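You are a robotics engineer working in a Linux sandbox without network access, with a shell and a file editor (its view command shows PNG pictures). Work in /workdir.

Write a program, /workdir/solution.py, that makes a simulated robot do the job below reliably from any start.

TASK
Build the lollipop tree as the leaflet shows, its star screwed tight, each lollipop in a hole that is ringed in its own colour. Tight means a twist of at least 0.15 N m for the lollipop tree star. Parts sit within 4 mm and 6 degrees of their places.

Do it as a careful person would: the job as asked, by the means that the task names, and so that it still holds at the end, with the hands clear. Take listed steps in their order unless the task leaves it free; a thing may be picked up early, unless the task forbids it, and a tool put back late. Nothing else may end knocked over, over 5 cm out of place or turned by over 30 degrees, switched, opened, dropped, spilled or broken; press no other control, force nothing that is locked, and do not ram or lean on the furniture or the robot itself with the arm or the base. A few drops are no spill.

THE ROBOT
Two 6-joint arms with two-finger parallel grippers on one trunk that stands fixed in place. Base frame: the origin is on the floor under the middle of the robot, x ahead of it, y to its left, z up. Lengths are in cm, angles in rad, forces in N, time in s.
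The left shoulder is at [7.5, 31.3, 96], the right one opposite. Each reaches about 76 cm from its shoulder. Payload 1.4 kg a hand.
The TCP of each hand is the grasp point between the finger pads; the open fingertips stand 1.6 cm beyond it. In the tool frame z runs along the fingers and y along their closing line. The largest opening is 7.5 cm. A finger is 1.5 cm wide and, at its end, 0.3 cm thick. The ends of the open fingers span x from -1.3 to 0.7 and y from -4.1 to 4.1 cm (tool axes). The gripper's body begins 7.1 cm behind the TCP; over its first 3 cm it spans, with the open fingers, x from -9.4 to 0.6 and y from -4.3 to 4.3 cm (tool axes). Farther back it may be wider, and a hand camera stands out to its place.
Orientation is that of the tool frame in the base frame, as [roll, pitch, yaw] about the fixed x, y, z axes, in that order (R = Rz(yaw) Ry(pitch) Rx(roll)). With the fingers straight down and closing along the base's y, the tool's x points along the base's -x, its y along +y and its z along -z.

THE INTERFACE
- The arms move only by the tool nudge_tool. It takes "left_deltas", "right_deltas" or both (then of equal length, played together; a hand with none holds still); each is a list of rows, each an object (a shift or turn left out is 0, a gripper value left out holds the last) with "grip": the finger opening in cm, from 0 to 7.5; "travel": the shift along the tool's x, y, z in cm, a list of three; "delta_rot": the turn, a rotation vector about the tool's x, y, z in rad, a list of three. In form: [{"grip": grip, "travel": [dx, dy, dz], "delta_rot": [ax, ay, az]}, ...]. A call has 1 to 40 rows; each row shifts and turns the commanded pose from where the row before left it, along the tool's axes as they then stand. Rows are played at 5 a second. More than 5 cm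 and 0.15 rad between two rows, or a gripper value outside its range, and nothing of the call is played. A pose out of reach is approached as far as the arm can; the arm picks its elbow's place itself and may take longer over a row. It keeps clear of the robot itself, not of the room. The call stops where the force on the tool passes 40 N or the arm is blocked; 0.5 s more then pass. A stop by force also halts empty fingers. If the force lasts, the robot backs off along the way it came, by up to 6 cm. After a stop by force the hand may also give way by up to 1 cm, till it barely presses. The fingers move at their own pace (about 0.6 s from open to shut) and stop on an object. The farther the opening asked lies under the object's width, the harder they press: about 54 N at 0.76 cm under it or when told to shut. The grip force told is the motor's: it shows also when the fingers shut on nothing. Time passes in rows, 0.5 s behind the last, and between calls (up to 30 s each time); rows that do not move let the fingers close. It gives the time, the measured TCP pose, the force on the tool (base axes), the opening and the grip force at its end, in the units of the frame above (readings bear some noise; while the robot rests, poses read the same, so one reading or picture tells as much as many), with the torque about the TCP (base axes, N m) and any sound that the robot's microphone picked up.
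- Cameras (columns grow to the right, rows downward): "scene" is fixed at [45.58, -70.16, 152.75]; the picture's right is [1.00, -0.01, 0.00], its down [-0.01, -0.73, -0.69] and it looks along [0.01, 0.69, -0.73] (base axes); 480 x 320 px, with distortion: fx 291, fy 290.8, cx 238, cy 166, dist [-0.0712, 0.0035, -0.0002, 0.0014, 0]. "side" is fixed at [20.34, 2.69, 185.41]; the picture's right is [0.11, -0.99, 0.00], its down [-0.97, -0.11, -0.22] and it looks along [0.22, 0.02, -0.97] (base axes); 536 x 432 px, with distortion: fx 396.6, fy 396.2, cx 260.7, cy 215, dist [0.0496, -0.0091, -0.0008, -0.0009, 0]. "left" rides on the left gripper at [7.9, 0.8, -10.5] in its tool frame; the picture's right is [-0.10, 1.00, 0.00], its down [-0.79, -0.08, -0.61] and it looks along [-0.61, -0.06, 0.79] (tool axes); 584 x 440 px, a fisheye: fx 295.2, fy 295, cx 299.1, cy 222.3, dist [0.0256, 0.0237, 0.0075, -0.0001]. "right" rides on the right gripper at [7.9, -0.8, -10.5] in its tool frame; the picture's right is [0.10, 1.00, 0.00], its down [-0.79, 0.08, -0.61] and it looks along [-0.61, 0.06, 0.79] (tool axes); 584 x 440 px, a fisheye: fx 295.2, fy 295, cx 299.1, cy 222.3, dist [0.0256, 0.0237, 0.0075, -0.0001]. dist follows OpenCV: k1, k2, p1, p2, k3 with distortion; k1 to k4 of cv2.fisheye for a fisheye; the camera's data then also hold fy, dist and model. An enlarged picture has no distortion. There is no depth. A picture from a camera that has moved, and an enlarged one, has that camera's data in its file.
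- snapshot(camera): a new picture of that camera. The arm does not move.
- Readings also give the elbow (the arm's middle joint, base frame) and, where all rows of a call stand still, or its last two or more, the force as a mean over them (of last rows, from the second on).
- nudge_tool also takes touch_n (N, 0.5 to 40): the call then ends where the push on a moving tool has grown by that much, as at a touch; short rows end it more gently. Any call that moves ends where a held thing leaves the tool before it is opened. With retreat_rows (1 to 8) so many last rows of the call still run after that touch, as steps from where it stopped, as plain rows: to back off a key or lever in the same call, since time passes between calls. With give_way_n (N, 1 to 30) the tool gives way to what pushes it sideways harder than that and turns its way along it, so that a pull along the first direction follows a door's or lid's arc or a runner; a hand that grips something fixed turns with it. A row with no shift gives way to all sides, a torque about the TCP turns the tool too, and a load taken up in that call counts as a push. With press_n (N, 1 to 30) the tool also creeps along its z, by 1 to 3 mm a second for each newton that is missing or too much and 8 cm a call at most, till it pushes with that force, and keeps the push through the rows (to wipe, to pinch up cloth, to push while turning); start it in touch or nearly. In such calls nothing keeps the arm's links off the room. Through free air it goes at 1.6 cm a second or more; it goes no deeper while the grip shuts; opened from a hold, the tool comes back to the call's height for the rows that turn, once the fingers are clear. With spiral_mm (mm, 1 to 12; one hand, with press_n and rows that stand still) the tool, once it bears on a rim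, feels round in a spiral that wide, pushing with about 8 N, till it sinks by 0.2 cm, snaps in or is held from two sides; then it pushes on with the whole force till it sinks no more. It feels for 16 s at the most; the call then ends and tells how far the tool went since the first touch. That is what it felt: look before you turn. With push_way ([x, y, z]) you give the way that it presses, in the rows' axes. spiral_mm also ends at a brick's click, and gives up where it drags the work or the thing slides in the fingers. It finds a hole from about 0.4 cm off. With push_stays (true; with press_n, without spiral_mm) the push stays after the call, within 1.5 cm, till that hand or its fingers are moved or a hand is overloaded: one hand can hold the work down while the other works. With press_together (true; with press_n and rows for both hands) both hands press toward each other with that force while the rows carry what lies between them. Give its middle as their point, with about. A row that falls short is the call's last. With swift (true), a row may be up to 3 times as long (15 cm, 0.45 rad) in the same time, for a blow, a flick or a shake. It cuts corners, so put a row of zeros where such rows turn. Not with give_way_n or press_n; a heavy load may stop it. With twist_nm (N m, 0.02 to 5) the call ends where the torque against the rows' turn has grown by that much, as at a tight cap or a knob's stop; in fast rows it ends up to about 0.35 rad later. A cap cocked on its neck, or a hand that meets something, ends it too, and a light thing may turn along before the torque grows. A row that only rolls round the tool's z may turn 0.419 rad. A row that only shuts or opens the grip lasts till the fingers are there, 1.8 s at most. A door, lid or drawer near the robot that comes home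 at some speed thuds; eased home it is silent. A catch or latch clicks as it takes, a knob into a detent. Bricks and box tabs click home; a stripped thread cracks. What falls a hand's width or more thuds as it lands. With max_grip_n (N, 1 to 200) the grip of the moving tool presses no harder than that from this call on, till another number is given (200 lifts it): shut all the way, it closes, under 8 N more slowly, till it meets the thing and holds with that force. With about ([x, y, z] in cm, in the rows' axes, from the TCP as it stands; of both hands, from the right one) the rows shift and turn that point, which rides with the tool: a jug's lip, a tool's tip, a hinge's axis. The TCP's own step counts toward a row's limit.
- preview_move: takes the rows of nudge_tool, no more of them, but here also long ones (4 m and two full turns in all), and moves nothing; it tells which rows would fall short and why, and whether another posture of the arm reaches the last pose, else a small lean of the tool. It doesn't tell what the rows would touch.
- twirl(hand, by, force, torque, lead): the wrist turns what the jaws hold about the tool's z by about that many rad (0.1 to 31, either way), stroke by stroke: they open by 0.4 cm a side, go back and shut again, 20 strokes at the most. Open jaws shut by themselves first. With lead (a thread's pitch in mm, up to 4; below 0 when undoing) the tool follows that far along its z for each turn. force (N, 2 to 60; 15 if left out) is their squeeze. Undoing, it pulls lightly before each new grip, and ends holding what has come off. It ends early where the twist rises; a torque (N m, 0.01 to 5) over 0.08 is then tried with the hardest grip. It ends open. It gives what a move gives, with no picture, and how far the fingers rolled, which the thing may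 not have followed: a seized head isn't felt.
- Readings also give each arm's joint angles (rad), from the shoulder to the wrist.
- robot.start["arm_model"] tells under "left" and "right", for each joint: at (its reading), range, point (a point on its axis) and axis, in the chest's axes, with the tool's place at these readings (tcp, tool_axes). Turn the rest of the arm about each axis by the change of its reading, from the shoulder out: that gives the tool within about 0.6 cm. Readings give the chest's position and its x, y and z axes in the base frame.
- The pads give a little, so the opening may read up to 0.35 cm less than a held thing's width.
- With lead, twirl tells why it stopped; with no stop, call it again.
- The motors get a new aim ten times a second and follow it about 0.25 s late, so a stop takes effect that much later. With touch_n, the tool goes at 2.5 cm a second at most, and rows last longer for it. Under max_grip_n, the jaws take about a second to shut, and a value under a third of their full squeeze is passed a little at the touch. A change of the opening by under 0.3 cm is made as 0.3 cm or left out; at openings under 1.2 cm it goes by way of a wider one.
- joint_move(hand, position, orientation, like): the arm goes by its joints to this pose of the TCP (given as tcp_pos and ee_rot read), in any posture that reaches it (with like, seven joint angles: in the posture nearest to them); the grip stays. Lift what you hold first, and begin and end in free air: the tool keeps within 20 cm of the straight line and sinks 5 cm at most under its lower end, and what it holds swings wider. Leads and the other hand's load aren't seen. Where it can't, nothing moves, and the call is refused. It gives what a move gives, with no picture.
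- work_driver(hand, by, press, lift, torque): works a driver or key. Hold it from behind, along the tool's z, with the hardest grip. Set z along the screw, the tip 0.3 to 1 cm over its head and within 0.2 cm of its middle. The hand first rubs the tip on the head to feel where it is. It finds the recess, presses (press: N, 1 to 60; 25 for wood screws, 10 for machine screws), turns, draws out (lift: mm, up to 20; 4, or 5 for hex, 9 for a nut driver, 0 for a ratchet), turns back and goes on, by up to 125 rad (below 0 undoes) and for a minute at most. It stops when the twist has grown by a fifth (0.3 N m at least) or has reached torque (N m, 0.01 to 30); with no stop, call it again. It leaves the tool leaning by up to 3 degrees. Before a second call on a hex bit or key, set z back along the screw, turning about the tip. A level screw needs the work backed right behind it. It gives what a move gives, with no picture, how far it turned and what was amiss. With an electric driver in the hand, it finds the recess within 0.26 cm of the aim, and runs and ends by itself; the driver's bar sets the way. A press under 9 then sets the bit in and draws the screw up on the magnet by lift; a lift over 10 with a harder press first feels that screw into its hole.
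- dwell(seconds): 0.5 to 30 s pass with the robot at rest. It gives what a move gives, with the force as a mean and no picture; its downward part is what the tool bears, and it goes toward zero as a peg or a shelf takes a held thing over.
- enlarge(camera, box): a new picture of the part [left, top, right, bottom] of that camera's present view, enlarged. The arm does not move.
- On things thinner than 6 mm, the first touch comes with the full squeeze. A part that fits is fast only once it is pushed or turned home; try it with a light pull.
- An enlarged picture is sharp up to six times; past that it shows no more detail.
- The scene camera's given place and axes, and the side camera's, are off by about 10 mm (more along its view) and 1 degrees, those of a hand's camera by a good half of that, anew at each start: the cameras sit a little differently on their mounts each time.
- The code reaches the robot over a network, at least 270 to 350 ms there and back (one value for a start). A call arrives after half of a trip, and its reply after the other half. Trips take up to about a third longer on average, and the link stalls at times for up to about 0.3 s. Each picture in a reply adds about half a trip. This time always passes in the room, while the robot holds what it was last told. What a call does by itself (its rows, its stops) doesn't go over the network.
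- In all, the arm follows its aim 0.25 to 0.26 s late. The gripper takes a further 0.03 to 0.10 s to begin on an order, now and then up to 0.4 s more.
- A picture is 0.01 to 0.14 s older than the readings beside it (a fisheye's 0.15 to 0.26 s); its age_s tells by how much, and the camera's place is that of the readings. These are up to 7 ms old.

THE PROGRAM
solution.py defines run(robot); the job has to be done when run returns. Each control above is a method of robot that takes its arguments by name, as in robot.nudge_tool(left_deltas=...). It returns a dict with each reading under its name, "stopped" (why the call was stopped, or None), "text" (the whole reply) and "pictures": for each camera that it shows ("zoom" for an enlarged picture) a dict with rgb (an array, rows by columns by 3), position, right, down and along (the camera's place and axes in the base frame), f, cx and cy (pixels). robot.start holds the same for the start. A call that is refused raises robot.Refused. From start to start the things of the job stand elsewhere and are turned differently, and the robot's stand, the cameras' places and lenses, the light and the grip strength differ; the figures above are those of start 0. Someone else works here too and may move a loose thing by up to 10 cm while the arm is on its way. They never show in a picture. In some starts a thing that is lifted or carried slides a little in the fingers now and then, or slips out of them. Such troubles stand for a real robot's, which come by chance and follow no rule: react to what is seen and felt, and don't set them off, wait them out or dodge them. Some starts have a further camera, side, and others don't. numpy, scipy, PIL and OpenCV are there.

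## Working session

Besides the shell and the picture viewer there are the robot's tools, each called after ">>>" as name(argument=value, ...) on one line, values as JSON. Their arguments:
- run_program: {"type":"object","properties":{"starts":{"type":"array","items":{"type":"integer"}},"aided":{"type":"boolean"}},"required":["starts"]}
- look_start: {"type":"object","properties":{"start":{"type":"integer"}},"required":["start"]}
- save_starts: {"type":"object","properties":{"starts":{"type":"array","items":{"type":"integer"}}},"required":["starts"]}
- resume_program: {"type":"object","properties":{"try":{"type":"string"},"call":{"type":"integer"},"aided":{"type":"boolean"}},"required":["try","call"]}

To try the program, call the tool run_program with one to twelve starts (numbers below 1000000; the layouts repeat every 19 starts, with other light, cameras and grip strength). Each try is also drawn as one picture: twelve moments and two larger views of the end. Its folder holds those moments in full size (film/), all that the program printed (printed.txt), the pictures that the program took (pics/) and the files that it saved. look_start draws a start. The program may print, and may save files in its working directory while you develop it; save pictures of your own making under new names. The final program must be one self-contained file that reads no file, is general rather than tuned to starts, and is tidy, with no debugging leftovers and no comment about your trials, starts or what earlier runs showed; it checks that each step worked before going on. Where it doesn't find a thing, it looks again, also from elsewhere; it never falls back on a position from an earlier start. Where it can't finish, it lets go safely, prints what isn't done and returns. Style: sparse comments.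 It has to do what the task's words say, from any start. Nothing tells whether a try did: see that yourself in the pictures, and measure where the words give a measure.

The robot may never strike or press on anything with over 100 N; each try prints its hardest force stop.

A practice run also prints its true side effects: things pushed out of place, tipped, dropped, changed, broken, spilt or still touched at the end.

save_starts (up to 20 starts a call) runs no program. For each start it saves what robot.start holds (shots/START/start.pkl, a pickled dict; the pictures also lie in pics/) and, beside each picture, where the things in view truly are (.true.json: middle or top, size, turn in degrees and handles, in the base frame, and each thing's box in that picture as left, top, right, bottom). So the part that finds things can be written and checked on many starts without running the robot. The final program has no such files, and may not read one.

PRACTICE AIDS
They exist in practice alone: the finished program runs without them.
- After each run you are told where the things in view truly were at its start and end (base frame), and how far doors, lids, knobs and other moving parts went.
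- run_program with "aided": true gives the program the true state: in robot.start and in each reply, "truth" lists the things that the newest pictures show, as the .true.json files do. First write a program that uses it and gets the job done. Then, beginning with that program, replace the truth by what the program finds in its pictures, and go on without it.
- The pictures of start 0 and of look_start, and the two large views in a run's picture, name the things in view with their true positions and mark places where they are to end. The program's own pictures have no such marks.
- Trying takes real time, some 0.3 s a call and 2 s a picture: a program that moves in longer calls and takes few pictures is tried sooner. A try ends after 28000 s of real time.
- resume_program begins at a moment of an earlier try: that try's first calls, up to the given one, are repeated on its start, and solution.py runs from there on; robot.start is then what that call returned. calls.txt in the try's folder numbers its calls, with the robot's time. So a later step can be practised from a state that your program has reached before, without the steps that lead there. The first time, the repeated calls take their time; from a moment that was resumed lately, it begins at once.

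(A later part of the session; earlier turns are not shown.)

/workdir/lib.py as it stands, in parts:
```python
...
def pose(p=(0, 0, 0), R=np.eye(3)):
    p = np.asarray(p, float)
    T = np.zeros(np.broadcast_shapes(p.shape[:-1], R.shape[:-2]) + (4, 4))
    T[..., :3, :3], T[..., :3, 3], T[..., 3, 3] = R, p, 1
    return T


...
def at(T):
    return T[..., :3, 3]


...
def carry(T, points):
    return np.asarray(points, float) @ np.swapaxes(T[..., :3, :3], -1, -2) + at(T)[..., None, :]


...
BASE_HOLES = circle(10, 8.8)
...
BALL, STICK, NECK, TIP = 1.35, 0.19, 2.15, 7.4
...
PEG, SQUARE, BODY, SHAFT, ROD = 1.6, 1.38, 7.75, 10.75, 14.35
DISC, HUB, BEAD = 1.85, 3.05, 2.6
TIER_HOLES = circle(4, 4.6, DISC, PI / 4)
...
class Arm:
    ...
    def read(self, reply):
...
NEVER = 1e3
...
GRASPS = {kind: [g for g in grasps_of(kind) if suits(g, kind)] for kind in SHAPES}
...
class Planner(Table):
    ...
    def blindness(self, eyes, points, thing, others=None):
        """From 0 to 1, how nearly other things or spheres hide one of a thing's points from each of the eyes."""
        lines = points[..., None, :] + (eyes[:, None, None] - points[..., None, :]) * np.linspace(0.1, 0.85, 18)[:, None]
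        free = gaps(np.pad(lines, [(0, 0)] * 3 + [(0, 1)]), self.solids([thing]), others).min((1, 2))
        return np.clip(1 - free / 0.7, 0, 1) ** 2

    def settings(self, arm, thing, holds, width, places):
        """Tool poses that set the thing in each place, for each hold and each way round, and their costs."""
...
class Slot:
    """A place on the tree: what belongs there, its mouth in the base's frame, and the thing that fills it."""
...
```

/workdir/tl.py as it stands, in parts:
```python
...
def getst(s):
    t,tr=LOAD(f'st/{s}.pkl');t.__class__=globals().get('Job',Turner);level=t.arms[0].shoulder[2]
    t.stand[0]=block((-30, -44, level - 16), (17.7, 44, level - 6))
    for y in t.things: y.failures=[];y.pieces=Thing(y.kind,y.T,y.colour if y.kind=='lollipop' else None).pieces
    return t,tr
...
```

```bash
cd /workdir && cat dev/p3.py; cat tl.py
```

```text
# ---------------------------------------------------------------- arms

EMPTY = 0.1


class Arm:
    def __init__(self, robot, name):
        self.robot, self.name = robot, name
        start = robot.start
        model = start['arm_model'][name]
        self.shoulder = np.array([*model['point'][0][:2], model['point'][1][2]]) + start['chest position']
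        self.side = np.sign(self.shoulder[1])
        self.rest = np.array([0.35 * self.side, -0.3, 1.8, 1.22, 0, 0])
        self.error, self.slack, self.motors = np.zeros(17), np.zeros(6), np.zeros(6)
        self.white = np.full(3, 190.0)
        self.load, self.hold, self.grasp, self.held_width = None, None, None, 0
        self.idle_twist = [0.1]
        self.read(start)
        self.aim = self.motors
        self.mount = inv(self.reading) @ camera_pose(start['pictures'][name])
        self.lens = View(self, start['pictures'][name])

    def read(self, reply):
        self.reading = pose(reply[self.name + '_tcp_pos'], Rotation.from_euler('xyz', reply[self.name + '_ee_rot']).as_matrix())
        told = np.delete(reply[self.name + '_joint angles'], 2) - [0, 0, 0, 0, PI / 2, 0]
        before, self.motors = self.motors, self.read_joints(self.reading, told * [-self.side, 1, 1, 1, self.side, -self.side])
        self.slack = np.clip(self.slack + before - self.motors, -BACKLASH, BACKLASH)
        self.q = self.motors + self.slack
        self.width = reply[self.name + '_grip_width']
        self.force = np.array(reply[self.name + '_ft_force'])
        self.torque = np.array(reply[self.name + '_torque'])
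        self.stopped = reply['stopped']
        if self.load:
            self.load.T = self.T @ inv(self.hold)

    def read_joints(self, T, q):
        """The joint angles near q that suit the finer reading of the tool's pose."""
        for _ in range(2):
            M = inv(pose(self.shoulder) @ links(q + 1e-5 * np.eye(7, 6, -1))[-1]) @ T
            miss = np.c_[at(M), 15 * rotvec(M)]
            J = (miss[0] - miss[1:]) / 1e-5
            q = q + np.linalg.solve(J @ J.T + 4 * np.eye(6), J @ miss[0])
        return q

    @property
    def root(self):
        return pose(self.shoulder) @ twist(np.r_[self.error[12:], 0])

    def links(self, q):
        return self.root @ np.array(links(q + self.error[:6]))

    def fk(self, q):
        return self.links(q)[-1]

    def ik(self, T):
        return solve(inv(self.root) @ T) - self.error[:6]

    @property
    def T(self):
        return self.fk(self.q)

    @property
    def bias(self):
        """The shift from where the tool is to where it is told to be."""
        return pose(at(self.fk(self.aim)) - at(self.T))

    @property
    def eye(self):
        return self.mount @ twist(self.error[6:12])

    def gripper(self, width):
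        return np.vstack([hand(width), [*carry(self.eye, [-1.3 * Z])[0], 2.2]])

    def body(self, q, width=None, load=None):
        """Spheres that fill the arm from the elbow on, and the room to spare between the hand and the arm itself."""
        upper, fore, wrist, yoke, tool = self.links(q)
        limb = np.concatenate([spheres(fore, beads((0, 0, 2), FORE, 5.5, 4.5, 6)), spheres(wrist, beads((0, 0, 0), (4, 0, 0), 4.5, 4, 2))], -2)
        gripper = spheres(tool, self.gripper(self.width if width is None else width))
        root = spheres(upper, beads((0, 0, -4), UPPER * Z, 7, 5, 6))
        apart = lambda a, b: (norm(a[..., None, :3] - b[..., None, :, :3]) - a[..., None, 3] - b[..., None, :, 3]).min((-1, -2))
        camera, bulk = gripper[..., -1:, :], spheres(tool, np.array([[0, 0, 0, 4], [-4.4, 0, -7, 5.5]]))
        ahead = ((at(yoke) - self.shoulder) * axis(turn(Z, q[..., 0]), 0)).sum(-1)
        spare = np.min([apart(limb, camera) - 0.6, apart(root, np.concatenate([camera, bulk], -2)) - 3.5, ahead - 10], 0)
        parts = [limb, spheres(yoke, beads((-5, 0, 0), (-7.5, 0, 0), 4, 4, 2)), gripper]
        return np.concatenate(parts + ([] if load is None else [spheres(tool, load)]), -2), spare

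    def rows(self, start, end, pace):
        """Joint angles and rows that lead the commanded pose straight through joint space."""
        fine = np.linspace(start, end, 25)
        T = links(fine)[-1]
        step = inv(T[:-1]) @ T[1:]
        cost = np.max([norm(at(step)) / 4.5, norm(rotvec(step)) / 0.135, np.abs(np.diff(fine, axis=0)).max(1) / 0.2], 0)
        cost = np.r_[0, np.cumsum(cost + 1e-9)] / pace
        share = np.interp(np.linspace(0, cost[-1], int(cost[-1]) + 2), cost, np.linspace(0, 1, 25))
        q = start + share[:, None] * (end - start)
        T = links(q)[-1]
        return [(a, {'travel': at(s).tolist(), 'delta_rot': rotvec(s).tolist()}) for a, s in zip(q[1:], inv(T[:-1]) @ T[1:])]

    def play(self, path, pace=1.0, width=None, preview=False, **options):
        """Follows a path of joint angles at a pace for each leg; False if the robot stopped on the way."""
        steps = [s for a, b, p in zip([self.aim, *path], path, np.broadcast_to(pace, len(path))) for s in self.rows(a, b, p)]
        if steps and width is not None and not self.load:
            steps[0][1]['grip'] = float(width)
        for k in range(0, len(steps), 40):
            aims, rows = zip(*steps[k:k + 40])
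            order = {self.name + '_deltas': list(rows)}
            if preview and 'every row is in reach' not in self.robot.preview_move(**order)['text']:
                LOG('   preview', self.robot.last['text'][:300], self.aim, aims[-1])  #D
                return False
            self.read(self.robot.nudge_tool(**order, **options))
            if np.abs(aims[-1] - self.motors).max() > 0.15:
                self.stopped = self.stopped or 'astray'
            self.aim = self.motors if self.stopped else aims[-1]
            LOG('   stop', self.name, self.stopped[:140], at(self.T), self.force, self.width) if self.stopped else 0  #D
            if self.load and self.width < 0.55 * self.held_width:
                self.held_width = self.width
                raise Lost(self.load)
            if self.stopped:
                return False
        return True

    def slide(self, T, speed=4.0, **options):
        """Leads the tool in straight lines to one pose or through several, at a speed in cm/s."""
        path = []
        for start, end in itertools.pairwise([self.fk(self.aim), *np.reshape(T, (-1, 4, 4))]):
            way, swing = at(end) - at(start), rotvec(end @ inv(start))
            share = np.linspace(0, 1, int(max(norm(way), 15 * norm(swing)) / (0.2 * speed)) + 2)[1:, None]
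            path += list(self.ik(pose(at(start) + share * way) @ turn(share * swing) @ pose(R=start[:3, :3])))
        possible = [q for q in path if leeway(q) > -0.02]
        LOG('   cut', len(possible), len(path)) if len(possible) < len(path) else 0  #D
        if len(path) - len(possible) > max(1, 1.5 / (0.2 * speed)):
            raise Trouble(f'the {self.name} arm cannot go straight on')
        return self.play(possible, **options)

    def retreat(self, way):
        """Shifts the hand as far along the way as the arm allows."""
        path = self.ik(pose(np.linspace(0, 1, int(norm(way)) + 2)[1:, None] * way) @ self.fk(self.aim))
        path = list(itertools.takewhile(lambda q: leeway(q) > -0.05, path))
        if path:
            self.play(path)

    def shift_to(self, point):
        self.retreat(point - at(self.fk(self.aim)))

    def back_off(self, distance):
        self.retreat(-distance * axis(self.T))

    def settle(self, T, point, within, tries=6):
        """Corrects the aim till a point of the tool is near its place in pose T; gives the offset between aim and T."""
        for _ in range(tries):
            off = (carry(T, [point]) - carry(self.T, [point]))[0]
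            if norm(off * [1, 1, 0.6]) < within:
                break
            self.slide(pose(0.6 * off * min(1, 0.6 / norm(off))) @ self.fk(self.aim))
        return pose(at(self.fk(self.aim)) - at(T))

    def grip(self, width, force=200):
        self.read(self.robot.nudge_tool(**{self.name + '_deltas': [{'grip': float(width)}]}, max_grip_n=force))
        return self.width

    def snapshot(self):
        return View(self, self.robot.snapshot(camera=self.name)['pictures'][self.name])

    def zoom(self, points, margin=1.0):
        """An enlarged picture that holds the points with a margin around them."""
        c = carry(inv(self.T @ self.eye), np.reshape(points, (-1, 3)))
        px = self.lens.pixel(c)
        size = np.array(self.lens.rgb.shape[1::-1])
        half = np.clip(np.ptp(px, axis=0).max() / 2 + margin * self.lens.f[0] / norm(c).min(), 45, size[1] / 2 - 1)
        middle = np.clip((px.min(0) + px.max(0)) / 2, half, size - half)
        box = np.r_[middle - half, middle + half].astype(int).tolist()
        reply = self.robot.enlarge(camera=self.name, box=box)
        return View(self, reply['pictures']['zoom'])
import os,glob,sys;os.environ['OFF']='1';exec(open('lib.py').read())
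from PIL import Image
BX={0:48,1:43,2:53,3:48,4:48,5:43,6:38,7:48,8:38,9:43,10:38,11:43,13:48,14:48,15:48,16:43,17:43,18:43}
def nominal(s): s%=19;return np.array([BX[s],{2:-3}.get(s,7 if s in(1,3,5,6,7,14,17,18) else 2),77.2])
def tdir(x):
    t,y=np.radians([x['tilt'],x['yaw']]);return np.array([np.sin(t)*np.cos(y),np.sin(t)*np.sin(y),np.cos(t)])
SETS=[0,1,2,5,9,10,11,14,17]
def ortho(vs,z,xs,ys,img=lambda v:v.smooth):
    P=np.stack([*np.meshgrid(xs,ys,indexing='ij'),np.full((len(xs),len(ys)),z)],-1)
    L=[]
    for a in {v.arm for v in vs}:
        own=[v for v in vs if v.arm is a]
        free=ndimage.binary_erosion(np.max([v.rgb.mean(-1) for v in own],0)>.5*a.white.mean(),iterations=3).astype(np.float32)
        for v in own:
            px=v.project(P);o=v.sample(img(v),px);o[(v.sample(free,px)<.99)|(v.ray(px)[...,2]>-.5)]=np.nan;L.append(o)
    return np.array(L)
def draw(v,pieces,T,im=None,reach=.1,s=1):
    if im is None: im=cv2.resize(v.rgb,None,fx=s,fy=s)
    p,n,px,w=edges(v,pieces,T,reach)
    for a,b in zip(v.project(carry(T,p)),w):
        cv2.circle(im,tuple(int(round((c+.5)*s-.5)) for c in a),1,(0,255,0) if b>.25 else (255,0,0),-1)
    return im
def mont(ims,n,name='a.png',size=None):
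    if size: ims=[cv2.resize(i,size,interpolation=cv2.INTER_AREA) for i in ims]
    ims=list(ims)+[np.zeros_like(ims[0])]*(-len(ims)%n)
    Image.fromarray(np.vstack([np.hstack(ims[k:k+n]) for k in range(0,len(ims),n)])).save(name)
def tri(vs,pxs):
    D=[v.ray(np.array(p,float)) for v,p in zip(vs,pxs)];M=[np.eye(3)-np.outer(d,d) for d in D]
    return np.linalg.solve(sum(M),sum(m@at(v.T) for m,v in zip(M,vs)))
def getset(s):
    A,V,tr,T=LOAD(f'cal/cal{s}.pkl');vs=[v for t,v in V if t!='tips']
    for v in vs:v.place()
    return A,vs,tr,T,T@pose(-nominal(s)-[.7,0,0])
def check(things,tr,W):
    tr=list(tr)
    for t in things:
        if t is None: print('  MISSING');continue
        T=inv(W)@t.T;c=at(T)+axis(T)*{'lollipop':-3.1,'trunk':6.4,'tier':1.55,'bead':1.3,'star':2.7}[t.kind]
        m=[x for x in tr if t.name.split()[0] in x['name'] and norm(c-x['centre'])<4]
        e=c-m[0]['centre'] if m else None;tl=np.degrees(angle(axis(T),Z))
        if m: tr.remove(m[0])
        if e is None or norm(e)>.8 or abs(tl-m[0]['tilt'])>8 or getattr(t,'quality',1)<.35: print('  ',t.name,c,'err',e,'tilt',round(tl),m and m[0]['tilt'],'q',round(getattr(t,'quality',1),2),getattr(t,'n',''))
    print('  unmatched',[(x['name'],x['centre']) for x in tr])
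import warnings;warnings.filterwarnings('ignore')
ALL=[s for s in range(19) if os.path.exists(f'sv/{s}.pkl')]
def getsv(s):
    t,tr=LOAD(f'sv/{s}.pkl');return t,tr,t.base@pose(-nominal(s)-[.7,0,0])
PAL=np.array([(220,30,30),(255,140,0),(0,180,0),(30,60,255),(140,50,200),(255,150,200),(0,200,200),(255,255,0),(170,120,50),(220,190,140),(255,255,255),(90,110,130),(140,140,140),(30,30,30),(90,50,10),(0,0,0)],np.uint8)
def crop(v,p,r,im=None,n=200):
    E=frame(at(v.T),p-at(v.T),axis(v.T,0));d=norm(p-at(v.T));g=np.linspace(-r,r,n)
    px=v.project(carry(E,np.stack([*np.meshgrid(g,g),np.full((n,n),d)],-1)))
    return v.sample(v.rgb if im is None else im,px)
def nearest(vs,p,k):
    ok=[v for v in vs if v.sample(unhidden(v),v.project(p[None]))[0]>.5 and (p-at(v.T))@axis(v.T)>0]
    return sorted(ok,key=lambda v:norm(at(v.T)-p))[:k]
def tpos(tr,W,name): return [carry(W,[x['centre']])[0] for x in tr if name in x['name']]

def getst(s):
    t,tr=LOAD(f'st/{s}.pkl');t.__class__=globals().get('Job',Turner);level=t.arms[0].shoulder[2]
    t.stand[0]=block((-30, -44, level - 16), (17.7, 44, level - 6))
    for y in t.things: y.failures=[];y.pieces=Thing(y.kind,y.T,y.colour if y.kind=='lollipop' else None).pieces
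    return t,tr
def desc(g):
    M=inv(g.G);a=axis(M);return f'{g.zone} sl{np.degrees(np.arctan2(-a[0],-a[2])):.0f} sk{np.degrees(np.arcsin(a[1])):.0f} h{carry(g.G,[g.point])[0,2]:.1f} d{g.point[2]}'
def paint(v,T,tag='',n=380,r=5.0,pc=None):
    im=v.rgb.copy();S=2;im=cv2.resize(im,None,fx=S,fy=S,interpolation=cv2.INTER_CUBIC)
    p,_,_=silhouette(v,[('x',GLOBE),('x',tube(STICK,-TIP,-NECK,24))],T)
    P=(v.project(carry(T,p))+.5)*S-.5
    for a in P: cv2.circle(im,tuple(int(round(c)) for c in a),2,(0,255,0),-1)
    lo,hi=P.min(0),P.max(0);c=(lo+hi)/2;h=max((hi-lo).max()/2*1.25,100)
    im=cv2.resize(cv2.getRectSubPix(im,(int(2*h),int(2*h)),tuple(c)),(n,n),interpolation=cv2.INTER_AREA)
    cv2.putText(im,tag,(4,16),0,.5,(255,255,0),1);return im
```

```bash
cd /workdir && export OMP_NUM_THREADS=1 OPENBLAS_NUM_THREADS=1; cat > t30.py <<'E'
exec(open('tl.py').read())
for s in map(int,sys.argv[1:]):
    t,tr=getst(s)
    for x in t.things: x.label=x.colour if x.kind=='lollipop' else x.kind
    for k,m in (('trunk',0),('tier',SHAFT),('bead',ROD),('star',ROD)):
        x=[y for y in t.things if y.kind==k][0]; x.T=t.base@Slot(k,m*Z).home; x.placed=True
        if k=='star': x.T=t.base@pose((BODY+HUB+BEAD)*Z)
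    L=[y for y in t.things if y.kind=='lollipop']
    lower = sorted(map(Slot, t.ring_colours, BASE_HOLES), key=lambda slot: -slot.mouth[0])
    upper = sorted([Slot('pink', hole + BODY * Z) for hole in TIER_HOLES], key=lambda slot: -slot.mouth[0])
    out=[]
    for sl,x in zip(lower+upper,L):
        place=t.base@sl.home; G=GRASPS['lollipop']; last=[g for g in G if g.finish<NEVER]
        best=(NEVER,)
        for a in t.arms:
            T,c=t.settings(a,x,[g.G for g in last],2.62,[place]); c=1.5*c[0]+[g.finish for g in last]
            n,k=np.unravel_index(c.argmin(),c.shape)
            if c.min()<best[0]:
                b=t.blindness(at(T[0,n,k]@a.eye)[None]+2.4*Z,carry(place,(2.4-TIP+np.array([[0],[3]]))*Z),x)[0]
                best=(c.min(),a.name[0],b)
        out.append('%.1f%s/%.1f'%best if len(best)>1 else 'NEVER'); x.T=place; x.placed=True
    print(s,at(t.base),' '.join(out))
E
python t30.py 2 0 3 4 13 14 6 9
```

```text
2 [53.9  -4.22 77.37] 18.1r/1.0 1.4l/0.0 1.3r/0.0 0.6l/0.0 0.6r/0.0 0.6l/0.0 0.6r/0.0 0.6r/0.0 0.7l/0.0 0.7l/0.0 0.8l/0.0 0.6r/0.0 0.5r/0.0 0.5r/0.0
0 [48.53  3.17 77.54] 4.6l/0.1 0.7l/0.0 0.9r/0.0 0.6l/0.0 0.6r/0.0 0.6l/0.0 0.6r/0.0 0.7r/0.0 0.6l/0.0 0.7r/0.0 0.5l/0.0 0.5r/0.0 0.4l/0.0 0.4l/0.0
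3 [48.64  6.76 77.48] 3.4l/0.0 0.7l/0.0 0.9r/0.0 0.5l/0.0 0.6r/0.0 0.5l/0.0 0.7l/0.0 0.7r/0.0 0.6l/0.0 0.6r/0.0 0.5l/0.0 0.6r/0.0 0.4l/0.0 0.3l/0.0
4 [49.69  2.42 77.32] 8.3l/0.0 0.8l/0.0 0.9r/0.0 0.6l/0.0 0.6r/0.0 0.6l/0.0 0.6r/0.0 0.7r/0.0 0.6l/0.0 0.7r/0.0 0.5l/0.0 0.6r/0.0 0.4l/0.0 0.5l/0.0
13 [47.85  1.08 77.5 ] 4.1r/0.0 0.7l/0.0 0.7r/0.0 0.6l/0.0 0.6r/0.0 0.6l/0.0 0.7r/0.0 0.6r/0.0 0.6l/0.0 0.6r/0.0 0.5l/0.0 0.5r/0.0 0.4l/0.0 0.5r/0.0
14 [46.87  8.29 77.84] 3.1l/0.0 0.7l/0.0 0.9r/0.0 0.5l/0.0 0.6r/0.0 0.5l/0.0 0.7l/0.0 0.7r/0.0 0.5l/0.0 0.6r/0.0 0.4l/0.0 0.6r/0.0 0.3l/0.0 0.2l/0.0
6 [37.56  6.2  77.7 ] 0.7l/0.0 0.6l/0.0 0.6r/0.0 0.5l/0.0 0.5r/0.0 0.6l/0.0 0.7l/0.0 0.6r/0.0 0.6l/0.0 0.7l/0.0 0.3l/0.0 0.4r/0.0 0.3l/0.0 0.2l/0.0
9 [42.65  1.3  77.84] 1.4l/0.0 0.6l/0.0 0.6r/0.0 0.5l/0.0 0.5r/0.0 0.6l/0.0 0.7l/0.0 0.5r/0.0 0.5l/0.0 0.6r/0.0 0.3l/0.0 0.4r/0.0 0.3r/0.0 0.2l/0.0
```

```bash
cd /workdir && export OMP_NUM_THREADS=1 OPENBLAS_NUM_THREADS=1; mkdir -p dev_ctx9 && cp dev/*.py dev_ctx9/; ./lg.sh 054_start2 1005 1020 200; ./lg.sh 054_start2 1362 1368 200; python sh.py 054_start2 1007-1018,1362-1368 400 4; sed -n '/^class View/,/^class /p' dev/p1.py; sed -n '/^def edges/,/^def fit/p' dev/p2b.py; sed -n '/^class Thing/,/^def /p' dev/p2c.py
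```

```text
1005 width 0.24 0.38 54.8
1007 evidence 2.73 0.68
1007 hold red lollipop left [-4.48 0. 0.93] [-1. -0.01 0.02] moved [0. 0. 0.04] 1.19 q 0.44
1007 setting 1000.02 1000.0 least 17.34
1007 hand over red lollipop to right ball axis in tool [-0.13 0.64 -0.75] [45.26 16.64 88.45] 1663.5
1010 evidence 2.12 2.04
1011 evidence 2.1 13.02
1011 hold red lollipop left [-3.59 -0.42 3.52] [-0.89 -0.07 0.45] moved [0.89 -0.42 2.59] 25.83 q 0.7
1011 no route right [-0.36 -0.3 1.8 1.21 0.01 -0.01] [0.42 0.88 1.66 -0.76 1.35 0.43] [3. -1.78]
1011 TROUBLE hand-over missed
1011 setting 1000.02 1000.0 least 17.34
1011 hand over red lollipop to right ball axis in tool [-0.13 0.64 -0.75] [42.91 12.8 98.53] 1669.4
1014 evidence 2.87 3.52
1014 hold red lollipop left [-3.61 -0.42 3.5 ] [-0.92 -0.06 0.39] moved [-0.02 0. -0.02] 3.87 q 0.5
1018 evidence 4.36 19.05
1018 hold red lollipop right [-4.03 -0.69 2.97] [-0.96 -0.09 0.27] moved [-0.42 -0.27 -0.53] 7.66 q 0.11
1018 TROUBLE Lost('the red lollipop got lost') 
1020 set aside red lollipop [39.17 -2.35 76.63] [-0.19 -0.97 0.14] 1.05
1362 evidence 2.56 8.82
1362 hold orange lollipop left [4.8 0.03 -0.13] [1. -0.01 -0.09] moved [-0.06 0.03 0.06] 9.83 q 0.89
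1362 setting 1000.02 1000.0 least 0.98
1362 hand over orange lollipop to right ball axis in tool [-0.13 0.64 -0.75] [43.03 16.78 82.47] 2200.8
1365 evidence 2.19 4.55
1365 hold orange lollipop left [4.86 0.1 -0.19] [1. 0.01 -0.01] moved [0.07 0.07 -0.06] 4.65 q 0.84
1368 evidence 4.94 16.7
1368 hold orange lollipop right [4.95 0.03 -0.06] [0.96 0. -0.28] moved [0.09 -0.08 0.13] 15.41 q 0.77
1368 TROUBLE hand-over missed
1368 setting 1000.02 1000.0 least 0.98
1368 hand over orange lollipop to right ball axis in tool [-0.13 0.64 -0.75] [47.16 18.17 84.96] 2211.5
class View:
    """A hand camera's picture with the joint angles it was taken at."""

    def __init__(self, arm, picture):
        self.arm, self.width, self.rgb = arm, arm.width, picture['rgb']
        self.f = np.array([picture['f'], picture.get('fy', picture['f'])])
        self.c = np.array([picture['cx'], picture['cy']])
        self.k = picture['dist'] if picture.get('model') == 'fisheye' else None
        self.q = arm.read_joints(camera_pose(picture) @ inv(arm.mount), arm.motors) + arm.slack
        self.cache, self.others = {}, np.zeros((0, 4))
        self.place()

    def place(self):
        self.tool = self.arm.fk(self.q)
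        self.T = self.tool @ self.arm.eye

    def bend(self, t):
        return t * np.polyval([*self.k[::-1], 1], t * t)

    def pixel(self, c):
        if self.k is None:
            return c[..., :2] / np.maximum(c[..., 2:], 1e-3) * self.f + self.c
        r = norm(c[..., :2]) + 1e-9
        return c[..., :2] * (self.bend(np.arctan2(r, c[..., 2])) / r)[..., None] * self.f + self.c

    def project(self, points):
        return self.pixel((np.asarray(points, float) - at(self.T)) @ self.T[:3, :3])

    def sight(self, px):
        xy = (np.asarray(px, float) - self.c) / self.f
        if self.k is None:
            return unit(np.concatenate([xy, np.ones_like(xy[..., :1])], -1))
        table = np.linspace(0, 1.6, 800)
        t = np.interp(norm(xy), self.bend(table), table)[..., None]
        return np.concatenate([unit(xy) * np.sin(t), np.cos(t)], -1)

    def ray(self, px):
        return self.sight(px) @ self.T[:3, :3].T

    def on_level(self, px, z):
        d = self.ray(px)
        return at(self.T) + d * ((z - self.T[2, 3]) / np.minimum(d[..., 2:], -1e-3))

    def sample(self, image, px, outside=0.0):
        px = np.asarray(px, np.float32)
        flat = px.reshape(-1, 2)
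        padded = np.resize(flat, (len(flat) // 1024 + 1, 1024, 2))
        out = cv2.remap(image, padded, None, cv2.INTER_LINEAR, borderValue=(outside,) * 4)
        return out.reshape((-1,) + image.shape[2:])[:len(flat)].reshape(px.shape[:-1] + image.shape[2:])

    def kept(self, key, make):
        if key not in self.cache:
            self.cache[key] = np.asarray(make(), np.float32)
        return self.cache[key]

    @property
    def smooth(self):
        return self.kept('smooth', lambda: cv2.GaussianBlur(self.rgb.astype(np.float32), (0, 0), 0.7) + 2)

    @property
    def tone(self):
        """Red-blue and green-magenta log chroma and log brightness, relative to the base's white."""
        mix = np.array([[1, 0, -1], [-0.5, 1, -0.5], [1 / 3, 1 / 3, 1 / 3]]).T
        return self.kept('tone', lambda: np.log(self.smooth / self.arm.white) @ mix)
def edges(view, pieces, T, reach):
    """For each outline point that can be seen, the nearest fitting edge within reach cm and how sure it is."""
    points, normal, piece = silhouette(view, pieces, T)
    px = view.project(carry(T, points))
    scale = view.f[0] / norm(carry(T, points) - at(view.T))
    half = int(np.clip(2 * reach * np.median(scale), 4, 80))
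    steps = np.arange(-half - 4, half + 5) / 2
    line = px[:, None] + normal[:, None] * steps[:, None]
    rgb, tone = view.sample(view.smooth, line, 1.0), view.sample(view.tone, line, -9.0)
    odd = np.zeros(tone.shape[:2])
    for k in set(piece):
        odd[piece == k] = unlike(tone[piece == k], pieces[k][0], 1.0)
    slope = norm(rgb[:, 6:-2] - rgb[:, 2:-6]) / (norm(rgb).mean(1, keepdims=True) + 40)
    inner, outer = odd[:, :-8], odd[:, 8:]
    dark = view.sample(unhidden(view), line) < 0.5
    peak = slope >= ndimage.maximum_filter1d(slope, 3, axis=1)
    peak[:, [0, -1]] = False
    fits = peak * np.tanh(slope / 0.12) * np.exp(-(inner / 3) ** 4) * np.clip(0.35 + (outer - inner) / 2, 0, 1) * ~dark[:, 8:]
    row, best = np.arange(len(px)), np.argmax(fits * np.exp(-0.5 * (steps[4:-4] * 2 / half) ** 2), 1).clip(1, 2 * half - 1)
    a, b, c = (slope[row, best + k] for k in (-1, 0, 1))
    shift = steps[4:-4][best] + np.clip((a - c) / (4 * (a - 2 * b + c) - 1e-9), -0.25, 0.25)
    shown = ~dark[:, half] & ~dark[:, half + 8] | (fits[row, best] > 0.3)
    return [v[shown] for v in (points, normal / scale[:, None], px + normal * shift[:, None], fits[row, best])]


def fit(views, pieces, T, spread, reaches=(0.7, 0.6, 0.45, 0.35, 0.25, 0.15, 0.1), pivot=np.eye(4)):
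class Thing:
    def __init__(self, kind, T, colour=None):
        self.kind, self.T, self.colour = kind, T, colour or PAINT[kind]
        self.name, self.label = f'{colour} {kind}' if colour else kind, colour or kind
        self.pieces = [(self.colour if c is None else c, points) for c, points in SHAPES[kind]]
        self.holder, self.placed, self.failures = None, False, []

    @property
    def middle(self):
        return at(self.T) + MIDDLE[self.kind] * axis(self.T)

    @property
    def upright(self):
        return axis(self.T)[2] > 0.97 and not self.holder

    def showing(self, views):
        """The nearest views that show this thing's colour where it is taken to be."""
        def shows(view):
            patch = view.project(carry(frame(self.middle, self.middle - at(view.T)), circle(8, 0.7)))
            return np.mean((unlike(view.sample(view.tone, patch), self.colour) < 2.5) * view.sample(unhidden(view), patch)) > 0.4

        return sorted([v for v in views if norm(at(v.T) - self.middle) < 55 and shows(v)], key=lambda v: norm(at(v.T) - self.middle))[:6]


def woodiness(view):
```

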